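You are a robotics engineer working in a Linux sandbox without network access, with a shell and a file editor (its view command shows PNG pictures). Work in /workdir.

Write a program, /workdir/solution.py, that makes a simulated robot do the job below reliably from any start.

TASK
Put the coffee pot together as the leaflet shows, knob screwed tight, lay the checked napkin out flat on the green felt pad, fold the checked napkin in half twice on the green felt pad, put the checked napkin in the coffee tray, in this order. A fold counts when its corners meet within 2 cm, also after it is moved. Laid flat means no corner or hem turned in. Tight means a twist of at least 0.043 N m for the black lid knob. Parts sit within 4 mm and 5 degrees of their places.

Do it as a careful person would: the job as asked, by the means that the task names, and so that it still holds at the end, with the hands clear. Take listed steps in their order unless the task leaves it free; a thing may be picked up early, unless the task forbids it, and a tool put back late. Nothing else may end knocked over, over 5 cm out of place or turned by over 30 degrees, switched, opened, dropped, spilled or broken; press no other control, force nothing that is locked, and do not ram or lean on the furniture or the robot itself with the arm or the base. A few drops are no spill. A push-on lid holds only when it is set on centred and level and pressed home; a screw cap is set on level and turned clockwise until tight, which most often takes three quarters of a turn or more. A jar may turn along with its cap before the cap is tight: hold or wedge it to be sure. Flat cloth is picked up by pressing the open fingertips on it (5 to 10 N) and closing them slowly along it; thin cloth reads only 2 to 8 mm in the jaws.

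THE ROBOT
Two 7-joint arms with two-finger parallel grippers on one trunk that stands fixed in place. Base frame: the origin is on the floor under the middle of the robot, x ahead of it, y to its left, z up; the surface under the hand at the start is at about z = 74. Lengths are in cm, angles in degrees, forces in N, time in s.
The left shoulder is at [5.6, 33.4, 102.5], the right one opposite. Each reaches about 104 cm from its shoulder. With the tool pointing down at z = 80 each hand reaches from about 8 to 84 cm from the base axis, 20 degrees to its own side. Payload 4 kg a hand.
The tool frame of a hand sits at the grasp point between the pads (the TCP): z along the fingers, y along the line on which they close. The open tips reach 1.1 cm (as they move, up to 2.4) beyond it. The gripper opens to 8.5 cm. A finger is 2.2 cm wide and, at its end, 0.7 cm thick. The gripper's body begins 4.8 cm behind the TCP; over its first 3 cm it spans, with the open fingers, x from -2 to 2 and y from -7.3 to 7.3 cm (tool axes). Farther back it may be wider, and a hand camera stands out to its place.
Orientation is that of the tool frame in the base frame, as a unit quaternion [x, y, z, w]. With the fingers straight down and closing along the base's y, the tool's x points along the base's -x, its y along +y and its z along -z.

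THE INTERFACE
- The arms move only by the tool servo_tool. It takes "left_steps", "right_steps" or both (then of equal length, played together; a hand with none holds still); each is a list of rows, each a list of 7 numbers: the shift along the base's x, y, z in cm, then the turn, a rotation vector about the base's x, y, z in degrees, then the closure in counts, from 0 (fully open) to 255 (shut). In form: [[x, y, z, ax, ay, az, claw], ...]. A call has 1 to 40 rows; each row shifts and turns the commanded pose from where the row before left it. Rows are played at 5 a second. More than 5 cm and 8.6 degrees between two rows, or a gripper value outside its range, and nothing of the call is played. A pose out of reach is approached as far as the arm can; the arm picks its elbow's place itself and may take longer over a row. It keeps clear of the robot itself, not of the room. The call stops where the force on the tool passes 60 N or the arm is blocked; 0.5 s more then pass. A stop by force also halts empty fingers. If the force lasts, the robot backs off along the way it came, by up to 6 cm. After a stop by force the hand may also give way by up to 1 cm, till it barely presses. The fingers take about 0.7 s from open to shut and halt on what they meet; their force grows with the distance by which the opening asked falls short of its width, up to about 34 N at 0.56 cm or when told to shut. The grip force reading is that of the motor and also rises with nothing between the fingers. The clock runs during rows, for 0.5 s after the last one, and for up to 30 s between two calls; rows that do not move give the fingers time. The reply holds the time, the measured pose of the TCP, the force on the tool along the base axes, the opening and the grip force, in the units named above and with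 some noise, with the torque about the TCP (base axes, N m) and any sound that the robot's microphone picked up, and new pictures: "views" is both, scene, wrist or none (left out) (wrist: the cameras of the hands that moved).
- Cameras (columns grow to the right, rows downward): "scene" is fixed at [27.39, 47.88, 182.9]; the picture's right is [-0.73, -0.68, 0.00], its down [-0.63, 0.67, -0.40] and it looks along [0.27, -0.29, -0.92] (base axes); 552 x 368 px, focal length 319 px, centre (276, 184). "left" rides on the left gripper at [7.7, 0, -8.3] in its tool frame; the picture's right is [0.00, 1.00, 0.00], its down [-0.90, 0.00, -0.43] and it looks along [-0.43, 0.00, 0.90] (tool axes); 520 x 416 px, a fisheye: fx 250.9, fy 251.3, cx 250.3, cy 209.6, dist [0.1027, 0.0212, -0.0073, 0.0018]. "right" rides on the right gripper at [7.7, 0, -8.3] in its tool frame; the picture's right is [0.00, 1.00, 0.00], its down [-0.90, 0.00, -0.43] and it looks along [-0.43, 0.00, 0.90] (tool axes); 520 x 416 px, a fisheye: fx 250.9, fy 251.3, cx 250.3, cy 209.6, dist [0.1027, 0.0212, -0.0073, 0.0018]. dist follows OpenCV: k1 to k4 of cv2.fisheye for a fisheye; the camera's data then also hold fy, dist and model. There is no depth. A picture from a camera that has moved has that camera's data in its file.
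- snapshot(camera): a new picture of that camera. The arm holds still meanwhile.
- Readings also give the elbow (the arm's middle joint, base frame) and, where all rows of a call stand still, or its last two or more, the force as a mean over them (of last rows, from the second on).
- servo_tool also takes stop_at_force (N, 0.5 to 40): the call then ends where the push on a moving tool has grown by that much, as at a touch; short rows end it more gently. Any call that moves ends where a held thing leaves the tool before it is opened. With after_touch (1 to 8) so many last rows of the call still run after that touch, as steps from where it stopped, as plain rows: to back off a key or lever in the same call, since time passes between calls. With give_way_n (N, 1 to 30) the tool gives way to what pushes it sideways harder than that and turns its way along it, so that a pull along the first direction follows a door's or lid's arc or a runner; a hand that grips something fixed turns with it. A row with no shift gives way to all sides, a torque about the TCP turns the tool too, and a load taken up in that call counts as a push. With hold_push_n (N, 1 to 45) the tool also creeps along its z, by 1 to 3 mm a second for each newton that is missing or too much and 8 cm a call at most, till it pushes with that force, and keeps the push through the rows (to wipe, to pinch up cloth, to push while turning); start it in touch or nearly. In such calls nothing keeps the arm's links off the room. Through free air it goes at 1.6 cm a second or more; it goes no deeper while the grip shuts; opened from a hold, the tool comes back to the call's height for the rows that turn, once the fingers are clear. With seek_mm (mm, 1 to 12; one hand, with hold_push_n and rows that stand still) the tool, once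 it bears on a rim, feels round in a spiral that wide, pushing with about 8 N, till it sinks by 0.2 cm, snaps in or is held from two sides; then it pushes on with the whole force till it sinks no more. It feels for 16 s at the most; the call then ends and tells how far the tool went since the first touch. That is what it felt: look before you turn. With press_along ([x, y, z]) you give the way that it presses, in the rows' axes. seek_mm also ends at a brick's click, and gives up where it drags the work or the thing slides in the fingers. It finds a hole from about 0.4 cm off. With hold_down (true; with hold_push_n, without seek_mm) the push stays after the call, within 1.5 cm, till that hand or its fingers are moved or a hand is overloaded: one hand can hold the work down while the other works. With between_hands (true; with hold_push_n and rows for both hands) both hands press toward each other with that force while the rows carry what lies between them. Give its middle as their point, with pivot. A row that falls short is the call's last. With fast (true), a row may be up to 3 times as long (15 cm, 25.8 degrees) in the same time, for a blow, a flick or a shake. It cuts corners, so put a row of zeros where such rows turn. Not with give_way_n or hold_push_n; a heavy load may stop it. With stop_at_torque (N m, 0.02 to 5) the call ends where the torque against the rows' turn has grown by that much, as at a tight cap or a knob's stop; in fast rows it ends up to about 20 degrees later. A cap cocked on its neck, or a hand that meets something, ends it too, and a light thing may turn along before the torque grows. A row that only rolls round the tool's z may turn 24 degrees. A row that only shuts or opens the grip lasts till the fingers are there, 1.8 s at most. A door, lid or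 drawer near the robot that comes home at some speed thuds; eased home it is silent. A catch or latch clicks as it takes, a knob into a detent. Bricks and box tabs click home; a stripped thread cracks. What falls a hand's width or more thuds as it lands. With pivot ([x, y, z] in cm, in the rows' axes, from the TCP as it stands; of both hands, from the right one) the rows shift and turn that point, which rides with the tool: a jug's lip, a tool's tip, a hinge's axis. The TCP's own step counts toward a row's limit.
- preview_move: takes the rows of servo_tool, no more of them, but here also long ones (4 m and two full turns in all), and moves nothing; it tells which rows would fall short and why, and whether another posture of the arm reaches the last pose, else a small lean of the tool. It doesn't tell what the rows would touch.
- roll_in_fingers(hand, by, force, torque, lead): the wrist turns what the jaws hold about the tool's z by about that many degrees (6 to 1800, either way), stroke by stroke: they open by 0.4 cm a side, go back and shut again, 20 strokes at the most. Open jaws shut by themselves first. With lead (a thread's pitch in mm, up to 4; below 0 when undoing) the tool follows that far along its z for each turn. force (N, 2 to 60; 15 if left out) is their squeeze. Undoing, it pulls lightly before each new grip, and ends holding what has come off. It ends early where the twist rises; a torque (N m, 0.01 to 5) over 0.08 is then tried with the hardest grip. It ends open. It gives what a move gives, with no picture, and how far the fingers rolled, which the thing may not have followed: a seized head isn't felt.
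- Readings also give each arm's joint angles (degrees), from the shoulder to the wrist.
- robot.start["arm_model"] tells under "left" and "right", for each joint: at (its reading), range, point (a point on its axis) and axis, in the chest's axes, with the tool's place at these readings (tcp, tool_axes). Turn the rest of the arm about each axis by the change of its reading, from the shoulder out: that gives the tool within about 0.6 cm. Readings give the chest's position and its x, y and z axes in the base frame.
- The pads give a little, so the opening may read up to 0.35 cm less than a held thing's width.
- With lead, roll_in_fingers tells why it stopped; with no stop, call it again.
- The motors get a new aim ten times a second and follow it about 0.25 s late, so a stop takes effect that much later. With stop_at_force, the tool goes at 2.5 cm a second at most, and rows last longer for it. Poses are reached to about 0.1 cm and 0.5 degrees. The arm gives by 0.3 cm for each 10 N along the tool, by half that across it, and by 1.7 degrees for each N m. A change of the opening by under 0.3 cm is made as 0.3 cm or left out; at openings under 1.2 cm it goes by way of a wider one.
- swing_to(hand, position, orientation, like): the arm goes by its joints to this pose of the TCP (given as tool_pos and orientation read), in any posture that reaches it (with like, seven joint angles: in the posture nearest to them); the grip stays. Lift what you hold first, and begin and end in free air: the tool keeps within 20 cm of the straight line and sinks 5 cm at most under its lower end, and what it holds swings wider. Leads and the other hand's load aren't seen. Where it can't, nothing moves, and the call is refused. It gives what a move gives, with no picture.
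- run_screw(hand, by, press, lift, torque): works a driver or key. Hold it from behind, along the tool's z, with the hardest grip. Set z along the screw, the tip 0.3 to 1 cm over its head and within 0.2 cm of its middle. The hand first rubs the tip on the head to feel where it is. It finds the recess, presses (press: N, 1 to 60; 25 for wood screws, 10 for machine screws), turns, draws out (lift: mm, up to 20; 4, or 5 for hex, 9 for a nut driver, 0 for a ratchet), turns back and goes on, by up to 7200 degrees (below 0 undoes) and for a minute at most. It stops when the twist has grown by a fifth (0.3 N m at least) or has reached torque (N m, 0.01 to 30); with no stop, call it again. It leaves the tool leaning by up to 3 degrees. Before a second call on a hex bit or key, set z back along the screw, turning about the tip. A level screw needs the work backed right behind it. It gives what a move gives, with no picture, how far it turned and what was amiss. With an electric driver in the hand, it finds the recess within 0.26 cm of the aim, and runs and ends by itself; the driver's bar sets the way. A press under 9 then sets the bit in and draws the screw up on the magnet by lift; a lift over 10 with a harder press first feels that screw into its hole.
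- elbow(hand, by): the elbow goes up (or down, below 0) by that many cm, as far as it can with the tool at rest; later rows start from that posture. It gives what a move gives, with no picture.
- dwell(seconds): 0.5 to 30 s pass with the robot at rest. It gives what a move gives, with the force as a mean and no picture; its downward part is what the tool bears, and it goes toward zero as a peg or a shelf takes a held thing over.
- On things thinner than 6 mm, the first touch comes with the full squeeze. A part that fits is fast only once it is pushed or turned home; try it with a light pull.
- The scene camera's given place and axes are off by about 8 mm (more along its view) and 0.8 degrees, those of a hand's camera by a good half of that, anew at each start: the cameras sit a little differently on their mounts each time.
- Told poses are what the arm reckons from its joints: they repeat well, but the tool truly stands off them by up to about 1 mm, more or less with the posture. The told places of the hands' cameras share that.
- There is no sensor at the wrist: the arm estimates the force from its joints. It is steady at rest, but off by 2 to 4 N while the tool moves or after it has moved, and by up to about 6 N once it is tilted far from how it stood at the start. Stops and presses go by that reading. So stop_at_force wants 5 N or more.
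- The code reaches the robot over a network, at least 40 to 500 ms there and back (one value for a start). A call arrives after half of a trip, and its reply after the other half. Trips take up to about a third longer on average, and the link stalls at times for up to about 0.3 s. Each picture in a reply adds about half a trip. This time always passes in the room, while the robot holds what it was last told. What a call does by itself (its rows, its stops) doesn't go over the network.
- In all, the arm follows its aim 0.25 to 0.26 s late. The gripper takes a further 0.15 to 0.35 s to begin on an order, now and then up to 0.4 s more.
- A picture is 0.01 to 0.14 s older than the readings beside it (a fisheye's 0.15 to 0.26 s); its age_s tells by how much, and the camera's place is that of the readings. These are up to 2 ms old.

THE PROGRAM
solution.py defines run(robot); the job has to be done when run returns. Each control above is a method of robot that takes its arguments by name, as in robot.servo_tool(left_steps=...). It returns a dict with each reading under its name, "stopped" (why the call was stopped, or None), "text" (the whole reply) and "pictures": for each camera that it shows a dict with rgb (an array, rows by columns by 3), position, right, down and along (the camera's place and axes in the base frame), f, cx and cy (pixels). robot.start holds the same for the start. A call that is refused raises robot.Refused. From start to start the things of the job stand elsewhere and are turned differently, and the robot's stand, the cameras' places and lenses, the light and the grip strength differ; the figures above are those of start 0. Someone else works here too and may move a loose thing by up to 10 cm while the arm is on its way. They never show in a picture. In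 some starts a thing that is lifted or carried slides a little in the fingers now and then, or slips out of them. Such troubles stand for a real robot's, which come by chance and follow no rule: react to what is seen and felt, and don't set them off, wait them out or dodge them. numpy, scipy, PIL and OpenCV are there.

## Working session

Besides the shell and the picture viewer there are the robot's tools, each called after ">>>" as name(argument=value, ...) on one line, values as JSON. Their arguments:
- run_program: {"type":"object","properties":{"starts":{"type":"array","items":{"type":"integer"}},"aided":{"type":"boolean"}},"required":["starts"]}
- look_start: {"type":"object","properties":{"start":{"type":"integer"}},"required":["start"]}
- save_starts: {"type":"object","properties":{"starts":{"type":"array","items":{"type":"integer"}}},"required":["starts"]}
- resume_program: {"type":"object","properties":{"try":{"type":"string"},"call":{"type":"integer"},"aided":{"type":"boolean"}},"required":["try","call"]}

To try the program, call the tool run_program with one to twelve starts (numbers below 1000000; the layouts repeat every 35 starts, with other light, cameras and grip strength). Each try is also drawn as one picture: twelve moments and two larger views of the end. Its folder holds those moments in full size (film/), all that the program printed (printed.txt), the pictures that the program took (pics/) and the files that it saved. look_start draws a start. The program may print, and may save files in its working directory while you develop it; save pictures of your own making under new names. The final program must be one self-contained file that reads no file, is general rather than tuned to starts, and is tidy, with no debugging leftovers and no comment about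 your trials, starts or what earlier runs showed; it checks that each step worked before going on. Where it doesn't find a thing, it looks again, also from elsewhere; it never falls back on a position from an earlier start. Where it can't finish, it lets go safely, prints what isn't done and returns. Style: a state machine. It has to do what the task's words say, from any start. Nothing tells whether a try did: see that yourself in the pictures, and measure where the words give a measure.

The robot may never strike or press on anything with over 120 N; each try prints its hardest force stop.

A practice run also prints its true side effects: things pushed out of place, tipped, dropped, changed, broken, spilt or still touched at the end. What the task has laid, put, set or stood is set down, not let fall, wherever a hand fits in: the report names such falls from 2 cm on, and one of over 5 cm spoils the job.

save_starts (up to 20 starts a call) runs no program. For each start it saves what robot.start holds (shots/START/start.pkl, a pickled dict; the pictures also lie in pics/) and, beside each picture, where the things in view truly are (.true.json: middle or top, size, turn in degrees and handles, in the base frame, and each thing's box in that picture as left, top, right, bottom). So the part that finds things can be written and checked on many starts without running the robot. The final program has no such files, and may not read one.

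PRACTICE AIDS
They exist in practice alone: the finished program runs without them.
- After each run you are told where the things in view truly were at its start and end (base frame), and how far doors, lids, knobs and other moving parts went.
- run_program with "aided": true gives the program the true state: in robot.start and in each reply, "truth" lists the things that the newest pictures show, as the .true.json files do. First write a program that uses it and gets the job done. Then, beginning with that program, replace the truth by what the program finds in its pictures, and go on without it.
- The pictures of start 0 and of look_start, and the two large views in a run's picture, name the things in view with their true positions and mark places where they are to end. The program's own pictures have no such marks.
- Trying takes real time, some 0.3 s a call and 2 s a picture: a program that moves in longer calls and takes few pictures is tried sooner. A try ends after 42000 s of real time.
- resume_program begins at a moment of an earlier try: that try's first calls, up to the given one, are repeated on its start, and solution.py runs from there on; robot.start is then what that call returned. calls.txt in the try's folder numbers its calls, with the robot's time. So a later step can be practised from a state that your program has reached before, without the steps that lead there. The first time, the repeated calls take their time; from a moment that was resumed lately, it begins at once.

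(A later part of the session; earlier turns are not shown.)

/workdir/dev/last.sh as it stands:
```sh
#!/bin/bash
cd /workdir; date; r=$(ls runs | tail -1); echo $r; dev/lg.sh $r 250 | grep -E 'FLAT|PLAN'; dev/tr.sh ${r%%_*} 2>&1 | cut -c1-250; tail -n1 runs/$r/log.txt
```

```bash
cd /workdir && cat src/e_parts.py src/m_job.py src/y_run.py
```

```text
# ---------------------------------------------------------------- the parts of the pot

def paleness(rgb):
    return 0.15 * lightness(rgb) - blueness(rgb)


def darkness(rgb):
    return -0.3 * lightness(rgb)


def coolness(rgb):
    """White enamel and bare metal are less warm than the wood, and mostly lighter."""
    return 3 * blueness(rgb) + 0.5 * lightness(rgb)


# All parts are round. Each is known by one circle, across which a feature of the colour drops outward.
# A sighting counts from the quality least on.
Ring = namedtuple("Ring", "radius height feature least")
# The jaws, open by gap, take a part at this radius and this deep below its top, and then read width.
Grasp = namedtuple("Grasp", "radius depth gap width")
# seat is the height of the part's foot over the table once it is in place.
Part = namedtuple("Part", "name radius height seat ring grasp")

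POT = Part("pot", 5.5, 12.0, 0.0, Ring(4.2, 12.0, paleness, 0.2), Grasp(4.4, 2.0, 3.0, 0.5))
CHAMBER = Part("filter chamber", 4.6, 8.0, 10.6, Ring(4.12, 8.0, paleness, 0.2), Grasp(4.25, 2.2, 3.0, 0.5))
TAMPER = Part("tamper", 3.3, 5.5, 11.0, Ring(3.3, 0.15, coolness, 0.3), Grasp(0.0, 1.5, 3.2, 1.6))
SIEVE = Part("water sieve", 4.6, 1.9, 17.0, Ring(4.6, 1.9, coolness, 0.3), Grasp(4.0, 1.3, 3.2, 1.1))
LID = Part("lid", 4.6, 3.1, 18.0, Ring(4.6, 1.2, blueness, 0.22), Grasp(0.0, 0.55, 2.5, 0.55))
KNOB = Part("knob", 1.3, 2.3, 20.5, Ring(1.3, 1.6, darkness, 0.17), Grasp(0.0, 1.3, 4.5, 2.55))
TAMPER_HEAD = Ring(0.78, 5.5, lightness, 0.3)
LEAFLET = (CHAMBER, TAMPER, SIEVE, LID, KNOB)

Sighting = namedtuple("Sighting", "foot axis quality")


def ring_map(view, chart, ring, foot_z):
    """For each place: how well the ring fits there (up to 1), and how much of it is in sight."""
    rgb, seen = view.colours(at(chart.xy, foot_z + ring.height))
    slope = np.stack(np.gradient(chart.blur(ring.feature(rgb), 0.12), chart.cell), -1)
    slope *= (seen / (norm(slope) + 0.15))[..., None]
    reach = int(ring.radius / chart.cell) + 3
    offsets = chart.cell * (np.moveaxis(np.indices((2 * reach + 1,) * 2), 0, -1) - reach)
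    inset = 0.18 if ring.feature is paleness else 0.0  # blurring spreads a thin rim inward
    band = np.exp(-0.5 * ((norm(offsets) - ring.radius + inset) / 0.12) ** 2)
    band /= band.sum()
    fit = -sum(cv2.filter2D(slope[..., k], -1, band * unit(offsets)[..., k]) for k in range(2))
    return fit, cv2.filter2D(seen.astype(np.float32), -1, band)


def face_fits(view, chart, part, foot_z):
    """For each place: whether what lies within the part's ring has the part's colour (0 to 1)."""
    rgb, _ = view.colours(at(chart.xy, foot_z + part.ring.height))
    blue = chart.blur(blueness(rgb) > 0.17, part.ring.radius / 2)
    if part is LID:
        return np.clip(2 * blue, 0, 1)
    fits = np.clip(1.5 - 2.5 * blue, 0, 1)
    if part is KNOB:
        light = lightness(rgb)
        fits *= np.clip((chart.blur(light, 2.5) - chart.blur(light, 0.6)) / 0.3, 0, 1)
    return fits


def fit_ring(view, ring, foot, axis=UP, loose=False):
    """Refines where a part stands; if loose, also its height and tilt. Quality is the share of the ring that fits."""
    def pose(state):
        return foot + ring.height * axis + state[:3], unit(axis + at(state[3:], 0))

    def misfit(state, rays):
        centre, normal = pose(state)
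        hits = view.origin + rays * ((centre - view.origin) @ normal / (rays @ normal))[:, None]
        return np.r_[norm(hits - centre) - ring.radius, stiffness * state]

    stiffness = np.array([0.03, 0.03, 0.03, 0.3, 0.3] if loose else [0.01, 0.01, 30, 300, 300])
    state, quality = np.zeros(5), 0.0
    tolerance = max(0.12, 1.3 * norm(foot + ring.height * axis - view.origin) / view.focal[0])
    for reach in (4 * tolerance, 2.5 * tolerance):
        centre, normal = pose(state)
        outward = unit(np.cross(at(heading(np.arange(0, 360, 4)), 0), normal))
        points = centre + ring.radius * outward
        pixels, found = falling_edges(view, points, outward, reach, ring.feature, 0.04)
        if found.sum() < 15:
            return Sighting(foot, axis, 0.0)
        fit = least_squares(misfit, state, args=(view.rays(pixels[found]),), loss="soft_l1", f_scale=0.03)
        state = fit.x
        quality = (np.abs(fit.fun[:-5]) < tolerance).sum() / max(view.colours(points[None])[1].sum(), 30)
    centre, normal = pose(state)
    return Sighting(centre - ring.height * normal, normal, quality)


def find_part(views, part, centre, half, foot_z=TABLE, others=()):
    """The best sighting of the upright part within half of centre, clear of others, given as (part, foot)."""
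    chart = Chart(centre, half + part.ring.radius + 1, 0.15)
    total, weights = 0.0, []
    for view in views:
        fit, seen = ring_map(view, chart, part.ring, foot_z)
        steepness = np.clip(-unit(at(chart.xy, foot_z + part.ring.height) - view.origin)[..., 2], 0, 1) ** 2
        total = total + steepness * fit * face_fits(view, chart, part, foot_z)
        weights.append(steepness * seen)
    score = total / np.maximum(sum(weights), 0.6) * (np.abs(chart.xy - centre[:2]).max(-1) <= half)
    for other, foot in others:
        score *= norm(chart.xy - foot[:2]) > other.radius + part.radius - 1
    sightings = []
    for _ in range(4):
        place, value = chart.peak(score)
        score *= norm(chart.xy - place) > 1
        view = views[np.argmax([chart.read(weight, place) for weight in weights])]
        sighting = fit_ring(view, part.ring, at(place, foot_z))
        sightings.append(sighting._replace(quality=sighting.quality * value))
    return max(sightings, key=lambda sighting: sighting.quality)


def sag_of(view, part, foot):
    """How far below the given place of its foot the part is seen."""
    ring, sags = part.ring, np.arange(-1.2, 2.0, 0.03)
    outward = at(heading(np.arange(0, 360, 5)), 0)
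    centres = foot + (ring.height - sags)[:, None, None] * UP
    (inner, seen), (outer, seen_too) = (view.colours(centres + (ring.radius + out) * outward) for out in (-0.1, 0.1))
    drop = np.tanh((ring.feature(inner) - ring.feature(outer)) / 0.3) * (seen & seen_too)
    return sags[np.argmax(drop.sum(1) / np.maximum((seen & seen_too).sum(1), 15))]


def spout_line(views, foot):
    """The direction in which the pot's spout and handle stand out."""
    directions = heading(np.arange(0, 360, 5))
    points = at(foot[:2] + directions[:, None] * np.arange(6.5, 9.1, 0.5)[:, None], foot[2] + 9)
    looks = [view.colours(points) for view in views]
    blue = np.min([np.where(seen, blueness(rgb), np.inf) for rgb, seen in looks], 0)
    return directions[np.argmax(np.nan_to_num(blue, posinf=0).mean(1).reshape(2, -1).sum(0))]


# ---------------------------------------------------------------- the state machine

class Machine:
    """Each state is a method that does one step, checks it and returns the next state."""

    patience = 8

    def __init__(self, rig):
        self.rig, self.room = rig, rig.room
        self.visits = Counter()

    def run(self):
        """Runs from the state begin to the end; False where a state has been tried too often."""
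        state = self.begin
        while state is not None:
            self.visits[state.__name__] += 1
            if self.visits[state.__name__] > self.patience:
                with contextlib.suppress(Trouble, self.rig.robot.Refused):
                    self.abandon()
                return False
            try:
                state = state()
            except (Trouble, self.rig.robot.Refused) as trouble:
                print("%s: %s" % (state.__name__, trouble))
                state = self.recover
        return True

    def abandon(self):
        for arm in self.rig.arms:
            self.free_hand(arm)

    def raise_hand(self, arm, by):
        self.rig.move({arm: [arm.within_reach(arm.goal._replace(pos=arm.pos + by * UP))]}, step=1.5)

    def free_hand(self, arm):
        self.rig.grip(arm, min(arm.gap + 1.5, OPEN))
        self.raise_hand(arm, 8)

    def search_shift(self, state):
        """Nothing at first; then ever other and wider steps aside, for a state that looks for something."""
        return 4 * min(self.visits[state] - 1, 3) * heading(130 * self.visits[state])

    def sight_tray(self, near):
        arm = self.rig.right
        view = self.rig.look(arm, viewpoint(at(near, TABLE), 40, 0, (30, 0)))
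        tray = find_tray(view, near, self.room.pad)
        self.room.tray = tray or self.room.tray
        return tray

    def rest_goal(self, arm):
        beside = 0.0 if self.room.pad is None else self.room.pad.centre[1]
        return Goal(np.array([48.0, beside + 36 * arm.side, TABLE + 34]), attitude(0, (14, 0)), OPEN)

    def park(self, arm):
        if norm(arm.pos - self.rest_goal(arm).pos) > 2:
            self.rig.travel(arm, self.rest_goal(arm))
        if abs(arm.joints[2]) > 25:
            self.rig.swing(arm, self.rest_goal(arm))


class Bearings(Machine):
    """Finds the pad and calibrates both hand cameras on it."""

    duty = "finding the green pad"

    def begin(self):
        for arm in self.rig.arms:
            self.rig.swing(arm, self.rest_goal(arm))
        return self.seek_pad

    def recover(self):
        return self.begin

    def seek_pad(self):
        ahead = np.array([58.0, (0, 15, -15)[(self.visits["seek_pad"] - 1) % 3], TABLE])
        self.room.pad = find_pad(self.rig.look(self.rig.right, viewpoint(ahead, 44)))
        return self.seek_pad if self.room.pad is None else self.calibrate_camera

    def calibrate_camera(self):
        arm = self.rig.left if self.rig.right.mount.any() else self.rig.right
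        middle = at(self.room.pad.centre, PAD_TOP)
        views = [self.rig.look(arm, viewpoint(middle, distance, yaw * arm.side, lean))
                 for distance, yaw, lean in ((34, 80, (8, 8 * arm.side)), (34, -70, (8, 0)), (42, 0, (14, 0)))]
        mount, pad, misfit = calibrate(views, find_pad(views[-1]) or self.room.pad)
        if misfit > 0.1 or np.abs(mount).max() > 3:
            raise Trouble("the pad's edges do not fit")
        arm.mount, self.room.pad = mount, pad
        return self.seek_tray if arm is self.rig.right else None

    def seek_tray(self):
        if not self.sight_tray(self.room.pad.centre + [22, -32] + self.search_shift("seek_tray")):
            return self.seek_tray
        self.park(self.rig.right)
        return self.calibrate_camera


class Assembly(Machine):
    """Stacks the parts on the pot in the leaflet's order with the left hand, and screws the knob tight."""

    duty = "putting the coffee pot together"

    def __init__(self, rig):
        super().__init__(rig)
        self.arm = rig.left
        self.stack = [POT]
        self.feet = {}
        self.spout = heading(0)
        self.held = None
        self.sag = 0.0
        self.set_in = self.threaded = False

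    @property
    def part(self):
        return LEAFLET[len(self.stack) - 1]

    @property
    def stack_top(self):
        return TABLE + max(part.seat + part.height for part in self.stack)

    def record(self, part, foot):
        self.feet[part] = foot
        self.room.posts[part.name] = [(foot, part.radius, foot[2] + part.height)]
        if part is POT:
            self.room.posts[part.name] += [(foot[:2] + out * self.spout, 1.5, foot[2] + part.height)
                                           for out in (-8.7, -6.5, 6.5, 8.7)]

    def holding(self, part):
        return self.arm.asked_gap == SHUT and -0.3 < self.arm.gap - part.grasp.width < 0.5

    def held_pose(self):
        """The held part's foot and axis in the base frame."""
        foot, axis = self.held
        return self.arm.pos + self.arm.axes @ foot, self.arm.axes @ axis

    def note_held(self, foot, axis):
        self.held = (foot - self.arm.pos) @ self.arm.axes, axis @ self.arm.axes

    def carrying_goal(self, foot, yaw):
        """The goal that holds the part upright with its foot there."""
        axes = attitude(yaw)
        axis = axes @ self.held[1]
        axes = turn(unit(np.cross(axis, UP)) * np.degrees(np.arccos(np.clip(axis[2], -1, 1)))) @ axes
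        return Goal(foot - axes @ self.held[0], axes, SHUT)

    def carry(self, part, foot, yaw):
        rim = self.held[0] + part.radius * unit(np.cross(at(heading(np.arange(0, 360, 30)), 0), self.held[1]))
        self.rig.travel(self.arm, self.carrying_goal(foot, yaw), rim, (part.name,), step=3)

    def grasp_goal(self, part):
        """The most upright grasp of the part that the arm reaches with room around the hand."""
        foot, grasp, arm = self.feet[part], part.grasp, self.arm
        options = []
        for swing, side, tilt in itertools.product(range(-140, 141, 20), (1, -1), (0, 8, 16, 24)):
            yaw = bearing(arm.outward(foot)) + swing
            axes = attitude(yaw, tilt * heading(yaw))
            tips = foot + at(side * grasp.radius * heading(yaw + 90), part.height - grasp.depth + tilt / 90)
            goal = Goal(tips - tip_length(grasp.width) * axes[:, 2], axes, grasp.gap)
            room = self.room.clearance(arm.outline(goal), self.beneath(part))
            slack = arm.slack(goal._replace(pos=goal.pos + 4 * UP))
            options.append((min(room, 3) + 5 * min(slack, 0.3) - tilt / 16 - abs(swing) / 200, goal))
        return max(options, key=lambda option: option[0])[1]

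    def beneath(self, part):
        """The names of the part and of those that it stands on."""
        return [other.name for other, foot in self.feet.items() if norm((foot - self.feet[part])[:2]) < 3]

    def sight(self, view, part, half):
        """Looks for the part around where it was; how far it has moved, or None if it is not there."""
        foot = self.feet[part]
        sighting = find_part([view], part, foot, half, foot[2])
        note("sight", part.name, sighting.foot, sighting.quality)
        if sighting.quality < part.ring.least:
            return None
        self.record(part, sighting.foot)
        return norm(sighting.foot - foot)

    def take(self, part):
        """Grips the part, unless a look on the way shows that it stands elsewhere."""
        rig, arm = self.rig, self.arm
        goal = self.grasp_goal(part)
        grip = goal.pos - self.feet[part]
        on_table = self.feet[part][2] < TABLE + 1
        hovers = [Goal(part.height * UP - 4.5 * goal.axes[:, 2], goal.axes, OPEN),
                  goal._replace(pos=grip + (part.grasp.depth + 0.8) * UP)]
        for hover in hovers:
            hover = arm.within_reach(hover._replace(pos=self.feet[part] + hover.pos))
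            if hover.gap == OPEN and (not on_table or self.room.clearance(arm.outline(hover), [part.name]) < 1.5):
                continue
            rig.travel(arm, hover if on_table else hover._replace(pos=hover.pos + 2.5 * UP))
            moved = self.sight(rig.picture(arm), part, 3) if on_table else 0
            if moved is None or moved > 0.7:
                raise Trouble("the %s is not where it was" % part.name)
        goal = goal._replace(pos=self.feet[part] + grip)
        rig.go({arm: [goal._replace(pos=at(goal.pos, arm.pos[2] - 0.4)), goal]}, stop_at_force=10)
        rig.grip(arm, SHUT)
        if not self.holding(part):
            raise Trouble("the jaws read %.1f cm on the %s" % (arm.gap, part.name))
        across = (self.feet[part] - arm.pos) @ arm.axes[:, 1]
        self.note_held(self.feet[part] + arm.axes[:, 1] * (np.sign(across) * part.grasp.radius - across), UP)
        self.sag = sag_of(rig.picture(arm), part, self.held_pose()[0])
        note("gripped", part.name, arm.gap, "nominal", err(part, self.held_pose()[0] + part.height / 2 * UP, arm), self.sag)

    def lower(self, *feet):
        """Lowers the held part's foot through these places till it is borne; how far short it stopped."""
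        arm = self.arm
        grip = arm.pos - self.held_pose()[0]
        for _ in range(2):
            ahead = [foot for foot in feet[:-1] if foot[2] < self.held_pose()[0][2]] + [feet[-1]]
            self.rig.move({arm: [Goal(foot + grip) for foot in ahead]}, step=0.3, stop_at_force=7)
            if self.held_pose()[0][2] - feet[-1][2] < 0.15:
                break
        return self.held_pose()[0][2] - feet[-1][2]

    def let_go(self, part):
        foot = self.held_pose()[0]
        self.rig.grip(self.arm, part.grasp.width + 1.4)
        self.held = None
        self.record(part, foot)
        rise = part.grasp.depth + (3.5 if part is TAMPER else 1.5)
        self.raise_hand(self.arm, rise + 0.5)

    def look_down_on(self, part):
        target = at(self.feet[POT], max(self.stack_top, TABLE + part.seat + part.height))
        return self.rig.look(self.arm, viewpoint(target, 23, bearing(self.arm.outward(target))))

    # The states.

    def begin(self):
        return self.survey

    def recover(self):
        if self.held is not None and self.holding(self.part):
            return self.set_aside
        self.held = None
        self.free_hand(self.arm)
        if self.threaded:
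            return self.screw
        near_stack = POT in self.feet and norm((self.arm.pos - self.feet[POT])[:2]) < 10
        return self.inspect if near_stack else self.survey

    def abandon(self):
        if self.held is not None and self.holding(self.part):
            self.set_aside()
        super().abandon()

    def survey(self):
        middle = self.room.pad.centre + [0, 40]
        shift = 4 * heading(130 * self.visits["survey"]) * (self.visits["survey"] > 1)
        views = [self.rig.look(self.arm, viewpoint(at(middle + shift + offset, TABLE), 40, 0, lean))
                 for offset, lean in (((-8, -4), (14, 0)), ((10, -2), (25, 0)), ((0, 12), (14, 10)))]
        found = []
        for part in (POT, LID, CHAMBER, SIEVE, TAMPER, KNOB):
            if part in self.stack[1:]:
                continue
            shown = self.topmost if part is POT else part
            sighting = find_part(views, shown, middle, 32, TABLE + shown.seat * (part is POT), found)
            note("survey", part.name, sighting.foot, sighting.quality)
            if sighting.quality < shown.ring.least:
                if part in (POT, self.part):
                    return self.survey
                continue
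            found.append((part, at(sighting.foot, TABLE if part is POT else self.room.ground(sighting.foot))))
            if part is POT:
                self.spout = spout_line(views, found[0][1])
                self.shift_stack(shown, sighting.foot)
            else:
                self.record(*found[-1])
        return self.measure_pot if len(self.stack) == 1 else self.pick

    @property
    def topmost(self):
        return max(self.stack, key=lambda part: part.seat + part.height)

    def shift_stack(self, part, foot):
        """Follows the whole stack if one of its parts shows that it has been moved."""
        if POT not in self.feet:
            self.record(POT, foot)
        shift = at(foot - self.feet[part], 0)
        if norm(shift) > 0.6:
            for member in self.stack:
                self.record(member, self.feet[member] + shift)
        return norm(shift) > 0.6

    def measure_pot(self):
        moved = self.sight(self.look_down_on(POT), POT, 3)
        if moved is None:
            return self.survey
        return self.draw_pot if norm(self.overreach()) > 0.6 else self.pick

    def overreach(self):
        """The shift of the pot that lets an upright hand work on top of the stack."""
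        top = Goal(at(self.feet[POT], TABLE + 26), attitude(0))
        return self.arm.within_reach(top).pos - top.pos

    def draw_pot(self):
        shift = self.overreach()
        self.take(POT)
        start = self.arm.pos + 0.6 * UP
        self.rig.move({self.arm: [Goal(start), Goal(start + shift + 0.5 * unit(shift))]}, step=0.5)
        self.lower(at(self.held_pose()[0], TABLE))
        self.let_go(POT)
        self.record(POT, at(self.feet[POT], TABLE))
        return self.measure_pot

    def pick(self):
        if self.part not in self.feet:
            return self.survey
        self.take(self.part)
        self.rig.go({self.arm: [Goal(self.arm.pos + 2.5 * UP)]}, step=1)
        if self.part is KNOB and self.held[1][2] > -0.998:
            return self.set_aside
        return self.offer

    def set_aside(self):
        """Stands the part on the pad, to take it afresh."""
        spot = at(self.room.pad.centre + [-4, 4], PAD_TOP)
        self.carry(self.part, spot + 2 * UP, 0)
        self.lower(spot)
        self.let_go(self.part)
        self.record(self.part, spot)
        return self.survey

    def offer(self):
        """Holds the part just short of the stack, where one picture shows both."""
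        part, outward = self.part, self.arm.outward(self.feet[POT])
        self.carry(part, at(self.feet[POT][:2] - 8.5 * outward, self.stack_top + 2.5), bearing(outward))
        if not self.holding(part):
            raise Trouble("the %s has slipped out" % part.name)
        view = self.rig.picture(self.arm)
        below = find_part([view], self.topmost, self.feet[self.topmost], 11, self.feet[self.topmost][2])
        note("below", below.foot - self.feet[self.topmost], below.quality)
        if below.quality < self.topmost.ring.least:
            raise Trouble("the pot is not where it was")
        if self.shift_stack(self.topmost, below.foot):
            return self.set_aside if part is CHAMBER and norm(self.overreach()) > 0.6 else self.offer
        slid = sag_of(view, part, self.held_pose()[0]) - self.sag
        note("slid", slid)
        if slid > 0.3 and part is not KNOB:
            self.note_held(self.held_pose()[0] - slid * UP, UP)
        self.record(self.topmost, below.foot if self.topmost is not POT else (below.foot + self.feet[POT]) / 2)
        note("held", part.name, self.arm.gap, "nominal", err(part, self.held_pose()[0] + part.height / 2 * UP, self.arm))
        return self.start_thread if part is KNOB else self.seat

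    def seat(self):
        """Enters the mouth below at its middle, and comes to rest on the pot's axis."""
        part, arm = self.part, self.arm
        mouth = at(self.feet[self.topmost], self.stack_top)
        over = self.carrying_goal(mouth + 2 * UP, bearing(arm.outward(mouth)))
        self.rig.go({arm: [over]}, step=2, rest=1)
        short = self.lower(mouth + 0.3 * UP, mouth - 0.3 * UP, at(self.feet[POT], TABLE + part.seat + 0.2),
                           at(self.feet[POT], TABLE + part.seat))
        note("short", short)
        if short > (2.0 if part is TAMPER else 0.45):
            self.rig.move({arm: [over]}, step=1)
            return self.offer if self.visits["seat"] % 2 else self.set_aside
        self.let_go(part)
        self.set_in = True
        return self.inspect

    def inspect(self):
        """Looks whether the part sits in its place, or lies on top of the stack."""
        part = self.part
        view = self.look_down_on(part)
        shown = part._replace(ring=TAMPER_HEAD) if part is TAMPER else part
        seated = find_part([view], shown, self.feet[POT], 2, TABLE + part.seat)
        note("inspect", part.name, seated.foot - self.feet[POT], seated.quality, "ERR", err(part, seated.foot + part.height / 2 * UP))
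        if self.set_in and seated.quality > shown.ring.least and norm((seated.foot - self.feet[POT])[:2]) < 0.35:
            self.record(part, seated.foot)
            self.stack.append(part)
            self.visits.clear()
            self.set_in = False
            return None if part is KNOB else self.pick
        self.set_in = False
        if self.threaded:
            return self.screw
        atop = find_part([view], part, self.feet[POT], 5, self.stack_top)
        best = max(seated, atop, key=lambda sighting: sighting.quality)
        note("atop", atop.foot - self.feet[POT], atop.quality)
        if best.quality < part.ring.least:
            return self.survey
        self.record(part, best.foot)
        return self.pick

    def twist(self, angle, push):
        """Turns the knob clockwise while pressing, so that friction holds the lid."""
        count = int(angle / 12) + 1
        row = [0.0, 0.0, 0.0, *map(float, self.arm.axes[:, 2] * angle / count), counts(SHUT)]
        stopped = self.rig.play({self.arm: [[0.0] * 6 + [counts(SHUT)]] * 3 + [row] * count}, hold_push_n=push)
        if stopped:
            raise Trouble(stopped)

    def start_thread(self):
        """Sets the knob on the stud and gives it a first turn; it has caught if the lid then rises with it."""
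        rig, arm, lid = self.rig, self.arm, self.feet[LID]
        over = self.carrying_goal(at(lid, self.stack_top + 1.5), bearing(arm.outward(lid)) + STROKE / 2)
        rig.go({arm: [over._replace(pos=at(arm.pos, over.pos[2])), over]}, step=2)
        rig.settle(arm, over)
        short = self.lower(at(lid, TABLE + KNOB.seat + THREAD))
        note("short", short)
        if short > 0.2 or self.visits["start_thread"] > 1:
            rig.play({arm: [[0.0] * 6 + [counts(SHUT)]] * 3}, hold_push_n=6, seek_mm=3)
        self.twist(STROKE, 5)
        low, sag = arm.pos, sag_of(rig.picture(arm), LID, lid)
        rig.settle(arm, Goal(low + 0.7 * UP), step=0.5)
        risen = sag - sag_of(rig.picture(arm), LID, lid)
        note("risen", risen, arm.pos - low)
        if risen < 0.3:
            return self.offer
        rig.move({arm: [Goal(low + 0.1 * UP)]}, step=0.3)
        self.held, self.threaded = None, True
        return self.screw

    def screw(self):
        """Runs the knob down with a turn to spare, then presses harder: the lid slips only above the wanted twist."""
        rig, arm = self.rig, self.arm
        grip = at(self.feet[POT], TABLE + KNOB.seat + KNOB.height - 1.2 + tip_length(KNOB.grasp.width))
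        middle, loose = bearing(arm.outward(grip)), KNOB.grasp.width + 1.7
        if norm(arm.pos - grip) > 2:
            rig.travel(arm, Goal(grip + 2.5 * UP, attitude(middle), loose))
        for angle, push in [(STROKE, 5)] * 6 + [(45, 12)] * 2:
            rig.grip(arm, loose)
            rig.move({arm: [Goal(grip + push / 15 * UP, attitude(middle + angle / 2))]})
            rig.settle(arm, Goal(grip))
            rig.grip(arm, SHUT)
            if not self.holding(KNOB):
                self.threaded = False
                raise Trouble("the knob is not on the lid")
            self.twist(angle, push)
        self.note_held(at(grip, TABLE + KNOB.seat), UP)
        self.let_go(KNOB)
        self.set_in = True
        return self.inspect


STROKE = 220
THREAD = 0.3


def run(robot):
    rig = Rig(robot)
    for machine in (Bearings(rig), Assembly(rig)):
        if not machine.run():
            print("Not done:", machine.duty)
            return
```

```bash
cd /workdir && cat src/z_dev.py dev/x_cloth.py dev/ld.py dev/t_plan.py dev/t_p5.py dev/lg.sh dev/tr.sh dev/t_b.py dev/t_f.py dev/ed.py dev/mont.py dev/t_seq.py; ls runs | head -70; ls runs/053_start5
```

```text
# ---- development only
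import pickle as _pk, time as _tm, traceback as _tb
_LOG=[]; _F=open('log.txt','w'); _T0=_tm.time(); TRUTH={}; _CLK=[0]
def note(*a):
    s=' '.join(np.array2string(x,precision=2,suppress_small=True,max_line_width=300).replace('\n','') if isinstance(x,np.ndarray) else f'{x:.2f}' if isinstance(x,float) else str(x) for x in a)
    _F.write(f'[{_CLK[0]:.0f}|{_tm.time()-_T0:.0f}] '+s+'\n'); _F.flush()
class _Spy:
    def __init__(s,r):
        s._r=r; s.Refused=r.Refused; s.start=dict(r.start); s.n=0
        if 'left_tool_pos' not in s.start: s.start.update(r.dwell(seconds=.5)); s.n=1
        if 'arm_model' not in s.start: s.start['arm_model']=_MODEL
        s._truth(s.start)
    def _truth(s,r):
        t=r.get('truth')
        if isinstance(t,dict): t=t.get('things')
        for a in t or []: TRUTH[a['name']]=a
    def __getattr__(s,k):
        f=getattr(s._r,k)
        def g(**kw):
            r=f(**kw); s.n+=1; s._truth(r)
            if k!='snapshot' and 'clock' in r:
                _CLK[0]=r['clock']
                hs=[h for h in('left','right') if h+'_steps' in kw or kw.get('hand')==h] or ['left','right']
                note(f'   #{s.n}',k,{a:b for a,b in kw.items() if 'steps' not in a and a not in('orientation','like','position','hand')} or '',*[f"|{h[0]} {r[h+'_tool_pos']} F{r[h+'_contact_force']} T{r[h+'_torque'][2]} g{r[h+'_finger_gap']} q{np.round(r[h+'_joint angles']).astype(int).tolist()}" for h in hs],('STOP '+r['stopped'][:90]) if r['stopped'] else '',
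                  ' / '.join(l for l in r['text'].split('\n') if not l.startswith(('left','right','clock','chest','truth')))[:400])
            return r
        return g
_pic=Rig.picture
def _picture(s,arm):
    v=_pic(s,arm); import sys
    f=sys._getframe(1); tag=[]
    while f and len(tag)<4: tag.append(f.f_code.co_name); f=f.f_back
    d=dict(v.__dict__); d['tool']=tuple(v.tool); d.pop('free'); d['rgb']=cv2.imencode('.png',v.rgb)[1]
    _LOG.append(dict(view=d,arm=arm.name,mount=arm.mount.copy(),tag=getattr(s,'tag',None) or '<'.join(tag),truth=dict(TRUTH),call=s.robot.n)); note(f'   #{s.robot.n} pic',len(_LOG)-1,arm.name,_LOG[-1]['tag'])
    return v
Rig.picture=_picture
_NAMES={'pot':'blue enamel pot','filter chamber':'filter chamber','tamper':'coffee tamper','water sieve':'water sieve','lid':'enamel lid','knob':'black lid knob'}
def err(part,centre,arm=None):
    t=TRUTH.get(_NAMES[part.name]); return None if t is None else np.r_[(centre-t['centre'])@(np.eye(3) if arm is None else arm.axes),t['tilt']]
def _wrap(cls):
    import functools
    r=cls.run
    class C(Counter):
        def __setitem__(s,k,v): note('STATE',k,v); Counter.__setitem__(s,k,v)
    def run(s): s.visits=C(); return r(s)
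    cls.run=run
_wrap(Machine)
_print=print
def print(*a): note('PRINT',*a); _print(' '.join(map(str,a))[:110] if 'Error' not in str(a) else a[0])
_run=run
def run(robot):
    try: _run(_Spy(robot))
    except Exception: note(_tb.format_exc()); print(_tb.format_exc()[-600:])
    finally: _pk.dump(_LOG,open('log.pkl','wb')); note('end'); _F.flush()
_MODEL={'left': {'point': [[6.0, 33.0, -12.84], [5.62, 33.38, 0.0], [13.08, 41.57, 17.9], [20.69, 48.84, 36.13], [36.96, 36.12, 33.21], [45.36, 29.88, 31.55], [45.38, 29.89, 14.81]], 'tcp': [45.4, 29.91, 0.6]}, 'right': {'point': [[6.0, -33.0, -12.84], [6.3, -33.45, 0.0], [11.54, -30.74, 20.2], [15.99, -27.03, 40.44], [29.9, -12.36, 35.34], [37.18, -5.12, 32.73], [37.25, -5.12, 15.98]], 'tcp': [37.31, -5.14, 1.78]}}
def keep(rig): note('KEEP',repr(dict(pad=[np.array(a).tolist() for a in rig.room.pad],tray=[np.array(a).tolist() for a in rig.room.tray],mounts=[a.mount.tolist() for a in rig.arms],posts={k:[(np.array(p[0]).tolist(),float(p[1]),float(p[2])) for p in v] for k,v in rig.room.posts.items()})))
def report(what,shape):
    c=np.array(TRUTH.get('checked napkin',{}).get('own_corners',np.zeros((4,3)))); d=np.sort(norm(c[:,None]-c)[np.triu_indices(4,1)])
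    note(what,'gaps',d[:2] if what=='FOLD1' else d[-1],'hems',shape.hems,'miss',shape.missing,shape.waviness,c)
def NAP(): return np.array(TRUTH.get('checked napkin',{}).get('own_corners',np.zeros((4,3))))
def shot(rig,arm,what):
    rig.tag='trial'; rig.picture(arm); rig.tag=None; c=NAP(); note('TRIAL',what,[a.gap for a in rig.arms],c)


def fake_pot(rig):
    t=TRUTH['blue enamel pot']; c=np.array(t['centre'][:2])
    rig.room.posts['pot']=[(c,5.5,86.),(c,4.6,94),(c,1.5,97)]+[(c+o*heading(t['yaw']),1.5,86.) for o in(-8.7,-6.5,6.5,8.7)]
def run(robot):
    rig=Rig(robot); Bearings(rig).run(); fake_pot(rig); keep(rig)
    Spreading.patience=12; Folding.patience=Stowing.patience=2
    for m in (Spreading,Folding,Stowing):
        ok=m(rig).run(); print(m.__name__,ok)
        if not ok: break
import pickle,glob,sys
sys.path.insert(0,'/workdir/dev')
import builtins; builtins.note=lambda *a:None
from lib import *
import lib
from mont import mont
np.set_printoptions(precision=2,suppress=True,linewidth=200)
def load(run):
    out=[]
    for i,d in enumerate(pickle.load(open(run+'/log.pkl','rb'))):
        v=View.__new__(View); v.__dict__.update(d['view']); v.rgb=cv2.imdecode(v.rgb,1); v.tool=Goal(*v.tool); v.mount=d['mount']; v.mask_hand(4 if d['mount'].any() else 20)
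        v.tag,v.truth,v.arm,v.i,v.call,v.run=d['tag'],d['truth'],d['arm'],i,d['call'],run.split('/')[-1]; out.append(v)
    return out
def runs(*pre): return [r for p in pre for r in sorted(glob.glob(f'/workdir/runs/{p}*' if '_' not in p else f'/workdir/runs/{p}'),key=lambda s:int(s.split('start')[-1]))]
def label(im,s,y=12): im=np.ascontiguousarray(im); cv2.putText(im,s,(3,y),0,.45,(0,0,0),3); cv2.putText(im,s,(3,y),0,.45,(255,255,0),1); return im

def loadcal(run):
    V=load(run); M=pickle.load(open('/workdir/dev/mounts.pkl','rb'))
    for v in V:
        if not v.mount.any(): v.remount(M[run.split('start')[-1],v.arm][0]); v.mask_hand(4)
    return V
def disp(a): return np.ascontiguousarray(np.clip(a,0,255).astype(np.uint8)[::-1,::-1])
from ld import *
import pickle,json
class FR:
    def __init__(s,n): s.start=pickle.load(open(f'/workdir/shots/{n}/start.pkl','rb'))
def rigof(n):
    rig=Rig(FR(n)); T={}
    for f in glob.glob(f'/workdir/shots/{n}/pics/*.true.json'):
        j=json.load(open(f)); j=j['things'] if isinstance(j,dict) else j
        for a in j: T[a['name']]=a
    r=rig.room; r.pad=Rectangle(np.array(T['green felt pad']['top'][:2]),0,np.array([39,38.5])); t=T['coffee tray']; r.tray=Rectangle(np.array(t.get('top',t.get('centre'))[:2]),t['yaw'],TRAY_SIZE)
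    t=T.get('blue enamel pot') or dict(centre=r.pad.centre+[7,25],yaw=0); c=np.array(t['centre'][:2])
    r.posts['pot']=[(c,5.5,86.),(c,4.6,94),(c,1.5,97)]+[(c+o*heading(t['yaw']),1.5,86.) for o in(-8.7,-6.5,6.5,8.7)]
    return rig
if __name__=='__main__':
  for n in range(0,20,2):
    rig=rigof(n); M=ClothWork(rig); L,R=rig.arms; p=rig.room.pad.centre
    near,far=p+[-14,-16.6],p+[1.6,-16.6]
    W=Nip(far+1.5*heading(135),225,6.2,0,(-2,)); out=[]
    for nip in (Nip(near+2*heading(45),135,6),Nip(near+[1.5,2.5],90,3.5),Nip(near+[1,1.6],0,4)):
        g=M.pinch_goals({L:nip,R:W}); out.append(g and ([np.round(np.r_[yaw_and_lean(x.axes)]).astype(int).tolist() for x in g.values()],round(float(M.apart(g)),1)))
    print(n,p,out)
from t_plan import *
import builtins
class Done(Exception): pass
def note(*a): print(a); raise Done
exec(open('xr.py').read())
for n in range(12):
    rig=rigof(n); M=ClothWork(rig); p=rig.room.pad.centre; print(n,p,end=' ')
    for w in (15.2,):
        try: rfold(M,Quadrangle(Rectangle(p+[0,-1],6,np.array([31.2,w])).corners,0,0,0),width=w,a=2,g=4.6,b=1.8)
        except Done: pass
        except AttributeError: print('FAIL')
#!/bin/bash
# compact log: lg.sh run [width]
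grep -v ' pic ' /workdir/runs/$1/log.txt -h | sed -e 's/servo_tool//; s/ q\[[^]]*\]//g; s/|[0-9]*\] */] /; s/, /,/g; s/  */ /g' -e "s/'//g" | cut -c1-${2:-200}
#!/bin/bash
cd /workdir; for r in $(ls -d runs/$1*); do dev/lg.sh ${r#runs/} 230 | grep -E '\] (TRIAL|FOLD|TRAY|pinched|PRINT)|STOP|^<run|Error' | sed 's/np.float64//g'; done; cd dev; python3 t_b.py $1
from t_seq import *
V=[v for r in runs(*sys.argv[1:]) for v in load(r)]
T=[v for a in('left','right') for v in V if v.tag=='trial' and v.arm==a]
mont([label(v.rgb[170:370,120:380].copy(),f'{v.arm} {v.call}') for v in T]+[draw(v,18,.138,outline=False)[0][30:230,:260] for v in V[1:] if 'look_at_cloth' in v.tag],'/workdir/dev/o.png',5,1.15)
from t_seq import *
ims=[]
for r in runs(*sys.argv[1:]):
    V=[v for v in load(r) if 'look_at_cloth' in v.tag]
    S=[[v for v in V if k in v.tag] for k in('fold_once','fold_twice','check')]
    if all(S): ims+=[draw(s[-1 if i==0 else 0],19,.15,outline=False)[0] for i,s in enumerate(S)]
mont(ims,'/workdir/dev/o.png',6,1)
def sub(f,*pairs):
    p='/workdir/src/'+f; s=open(p).read()
    for a,b in zip(pairs[::2],pairs[1::2]):
        if s.count(a)!=1: print('!!',f,s.count(a),'matches for',a[:70])
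        s=s.replace(a,b)
    open(p,'w').write(s)
def cut(f,a,b,new):
    p='/workdir/src/'+f; s=open(p).read(); i=s.index(a); j=s.index(b,i+1) if b else len(s)
    open(p,'w').write(s[:i]+new+s[j:])
import sys,glob
from PIL import Image,ImageDraw
def mont(files,out,cols=3,scale=1.0,crop=None):
    ims=[Image.open(f).convert('RGB') if isinstance(f,str) else Image.fromarray(f) for f in files]
    if crop: ims=[i.crop(crop) for i in ims]
    ims=[i.resize((int(i.width*scale),int(i.height*scale)),Image.LANCZOS) for i in ims]
    w=max(i.width for i in ims);h=max(i.height for i in ims)
    W=Image.new('RGB',(w*min(cols,len(ims)),h*((len(ims)+cols-1)//cols)))
    for k,(i,f) in enumerate(zip(ims,files)):
        if isinstance(f,str): ImageDraw.Draw(i).text((3,3),f.split('/')[-1][:-4],fill=(255,255,0))
        W.paste(i,(w*(k%cols),h*(k//cols)))
    W.save(out)
if __name__=='__main__':
    mont(sys.argv[3:],'/tmp/m.png',int(sys.argv[1]),float(sys.argv[2]))
from ld import *
def padof(v): return Rectangle(np.array(v.truth['green felt pad']['top'][:2]),0,np.array([39,38.5]))
def roomof(v):
    r=Room(); r.pad=padof(v); t=v.truth['coffee tray']; r.tray=Rectangle(np.array(t.get('top',t.get('centre'))[:2]),t['yaw'],TRAY_SIZE); return r
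def clothof(v): return Cloth(v,np.array(v.truth['checked napkin']['centre'][:2]),roomof(v))
def draw(v,half=25,cell=.255,centre=None,outline=True):
    t=v.truth['checked napkin']; ch=Chart(t['centre'] if centre is None else centre,half,cell)
    im=disp(v.colours(at(ch.xy,74.5))[0])
    def px(p): i,j=im.shape[0]-1-(np.asarray(p)[:2]-ch.corner)/ch.cell; return int(round(j)),int(round(i))
    if outline:
        try:
            c=clothof(v)
            for p in c.outline[::3]: cv2.circle(im,px(p),0,(255,255,0))
        except Trouble: pass
    for k,c in enumerate(t['own_corners']):
        p=px(v.on_plane(v.project(np.array(c)),74.5)); cv2.circle(im,p,3,(0,0,255),1); cv2.putText(im,str(k),(p[0]+4,p[1]+10),0,.4,(0,0,255),1)
    return label(im,f"{v.run[4:]} #{v.call} {t['lies_open']}"),px
if __name__=='__main__':
    rows=[[draw(v)[0] for v in load(r) if 'look_at_cloth' in v.tag][int(sys.argv[1]):int(sys.argv[2])] for r in runs(*sys.argv[3:])]
    n=max(map(len,rows)); mont([im for r in rows for im in r+[rows[0][0]*0]*(n-len(r))],'/workdir/dev/o.png',n,1)
002_start0
003_start0
004_start0
005_start0
006_start0
007_start0
008_start3
008_start6
008_start9
009_start6
010_start6
011_start6
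012_start6
013_start6
014_start6
015_start0
015_start2
016_start2
017_start2
018_start2
019_start1
019_start11
019_start13
019_start15
019_start16
019_start17
019_start19
019_start3
019_start4
019_start5
019_start7
019_start8
020_start0
020_start13
020_start2
021_start0
021_start1
021_start13
021_start15
021_start17
021_start2
021_start4
021_start8
022_start1
022_start10
022_start11
022_start12
022_start14
022_start16
022_start3
022_start4
022_start5
022_start7
022_start8
022_start9
023_start1
023_start13
023_start17
023_start3
023_start4
023_start5
023_start7
023_start8
024_start0
024_start13
024_start16
024_start17
024_start3
024_start4
024_start5
calls.txt
film.png
log.pkl
log.txt
printed.txt
solution.py
```

>>> resume_program(try="053_start5", call=103, aided=true)

```text
start 5: the program ran to its end; ended at 330 s after 21 calls; force stops 0; side effects: checked napkin is still touched; picture: runs/056_start5/film.png
truly, at the start (base frame, cm): blue enamel pot middle [67.5, 29.8, 80.0], turned 24.0 degrees; filter chamber middle [75.0, 46.5, 78.0], turned 94.0 degrees; coffee tamper middle [61.5, 45.4, 76.7], turned 124.0 degrees; water sieve middle [51.8, 60.1, 74.9], turned -166.0 degrees; enamel lid middle [47.2, 35.0, 75.5], turned -18.0 degrees; black lid knob middle [51.9, 47.5, 75.1], turned -37.0 degrees; checked napkin middle [56.9, -21.4, 75.5], its own corners [[49.5, -11.1, 74.5], [47.5, -18.6, 75.4], [66.1, -27.6, 74.1], [58.1, -14.6, 75.8]], 24% lying open; green felt pad top [63.0, 5.3, 74.4], turned -90.0 degrees; coffee tray top [89.7, -28.6, 74.5], turned -68.0 degrees
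truly, at the end (base frame, cm): blue enamel pot middle [67.5, 29.8, 80.0], turned 24.0 degrees; filter chamber middle [75.0, 46.5, 78.0], turned 94.0 degrees; coffee tamper middle [61.5, 45.4, 76.7], turned 124.0 degrees; water sieve middle [51.8, 60.1, 74.9], turned -166.0 degrees; enamel lid middle [47.2, 35.0, 75.5], turned -18.0 degrees; black lid knob middle [51.9, 47.5, 75.1], turned -37.0 degrees; checked napkin middle [61.5, 3.1, 76.5], its own corners [[52.5, 11.1, 74.7], [59.9, 10.1, 79.3], [61.4, 10.7, 77.3], [52.6, 10.4, 75.5]], 27% lying open; green felt pad top [63.0, 5.3, 74.4], turned -90.0 degrees; leaflet middle [96.4, 16.8, 87.3], turned -74.0 degrees; coffee tray middle [89.7, -28.6, 75.5], turned -68.0 degrees
15.6)
    ~~~~~^^^^^^^^^^^^^^^^^^^^^^^^^^^^^^^^^^^^^^^^^^^
  File "solution.py", line 1703, in rfold
    mid,l
```

```bash
cd /workdir && dev/last.sh
```

```text
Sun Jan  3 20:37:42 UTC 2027
056_start5
[297] PLAN 5.20 [(left,array([97., 1.,-8.])),(right,array([-83., -1., 8.]))]
[297] FOLD1 gaps [0.42 0.99] hems [30.98 15.23 31.19 15.13] miss [0.31 0.24 0.38 0.23] 0.44 [[77.5 12. 74.6] [46.9 9.6 75.4] [46.6 9.9 74.5] [77.4 12.4 74.5]]
[312] TRIAL shut [0.52,0.44] [[77.4 11.9 74.6] [51.8 9.7 75.9] [50.6 10.3 74.5] [77.3 12.3 74.5]]
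[324] TRIAL top [0.32,0.44] [[52.5 11.1 74.7] [63.8 8.8 80.7] [65. 9.7 79.6] [52.6 10.4 75.5]]
<run_path>.Trouble: the move fell short
[330] PRINT 15.6)
<run_path>.Trouble: the move fell short
[330|763] end
```

View /workdir/dev/o.png

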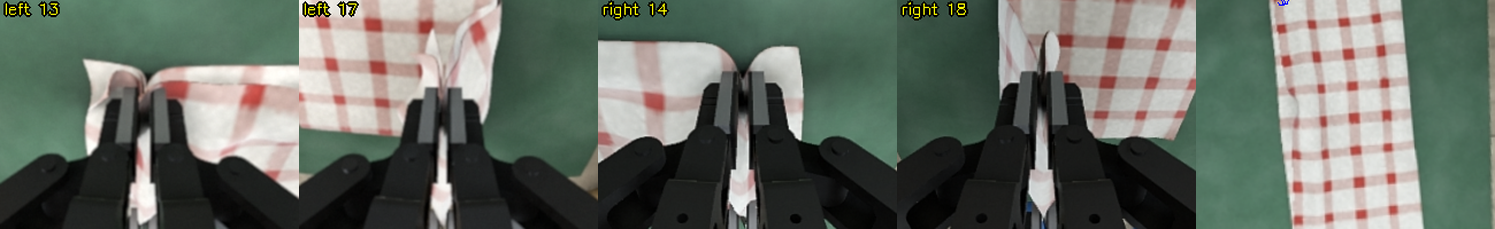

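```bash
cd /workdir && dev/lg.sh 056_start5 260 | tail -32
```

```text
[330] #20 |l [63.44,9.19,82.79] F[0.5,-1.3,-1.7] T-0.06 g0.32 |r [63.65,-3.3,83.26] F[-0.9,-0.5,-1.4] T-0.04 g0.44 
[330] #21 |l [63.44,9.2,82.78] F[0.4,-1.3,-1.7] T-0.06 g0.32 |r [63.67,-3.3,83.31] F[-0.7,-0.5,-0.9] T-0.02 g0.44 
[330] Traceback (most recent call last):
 File "solution.py",line 1777,in run
 try: _run(_Spy(robot))
 ~~~~^^^^^^^^^^^^^
 File "solution.py",line 1722,in run
 rfold(M,s,tail=-13,a=2.0,g=4.6,b=1.8,width=15.6)
 ~~~~~^^^^^^^^^^^^^^^^^^^^^^^^^^^^^^^^^^^^^^^^^^^
 File "solution.py",line 1703,in rfold
 mid,lf=aim(); go((a+g+3.5,6,25),(a+g,a+1.5,30),step=1.5,rest=2); both(rig,over)
 ~~^^^^^^^^^^^^^^^^^^^^^^^^^^^^^^^^^^^^^^^^^^^^^^^
 File "solution.py",line 1702,in go
 def go(*st,**k): P=[there(*q) for q in st]; M.bear({arm:[p[arm] for p in P] for arm in G},**k)
 ~~~~~~^^^^^^^^^^^^^^^^^^^^^^^^^^^^^^^^^^^^^^^^^^^^
 File "solution.py",line 1341,in bear
 raise Trouble(stopped)
<run_path>.Trouble: the move fell short

[330] PRINT 15.6)
 ~~~~~^^^^^^^^^^^^^^^^^^^^^^^^^^^^^^^^^^^^^^^^^^^
 File "solution.py",line 1703,in rfold
 mid,lf=aim(); go((a+g+3.5,6,25),(a+g,a+1.5,30),step=1.5,rest=2); both(rig,over)
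 ~~^^^^^^^^^^^^^^^^^^^^^^^^^^^^^^^^^^^^^^^^^^^^^^^
 File "solution.py",line 1702,in go
 def go(*st,**k): P=[there(*q) for q in st]; M.bear({arm:[p[arm] for p in P] for arm in G},**k)
 ~~~~~~^^^^^^^^^^^^^^^^^^^^^^^^^^^^^^^^^^^^^^^^^^^^
 File "solution.py",line 1341,in bear
 raise Trouble(stopped)
<run_path>.Trouble: the move fell short

[330] end
```

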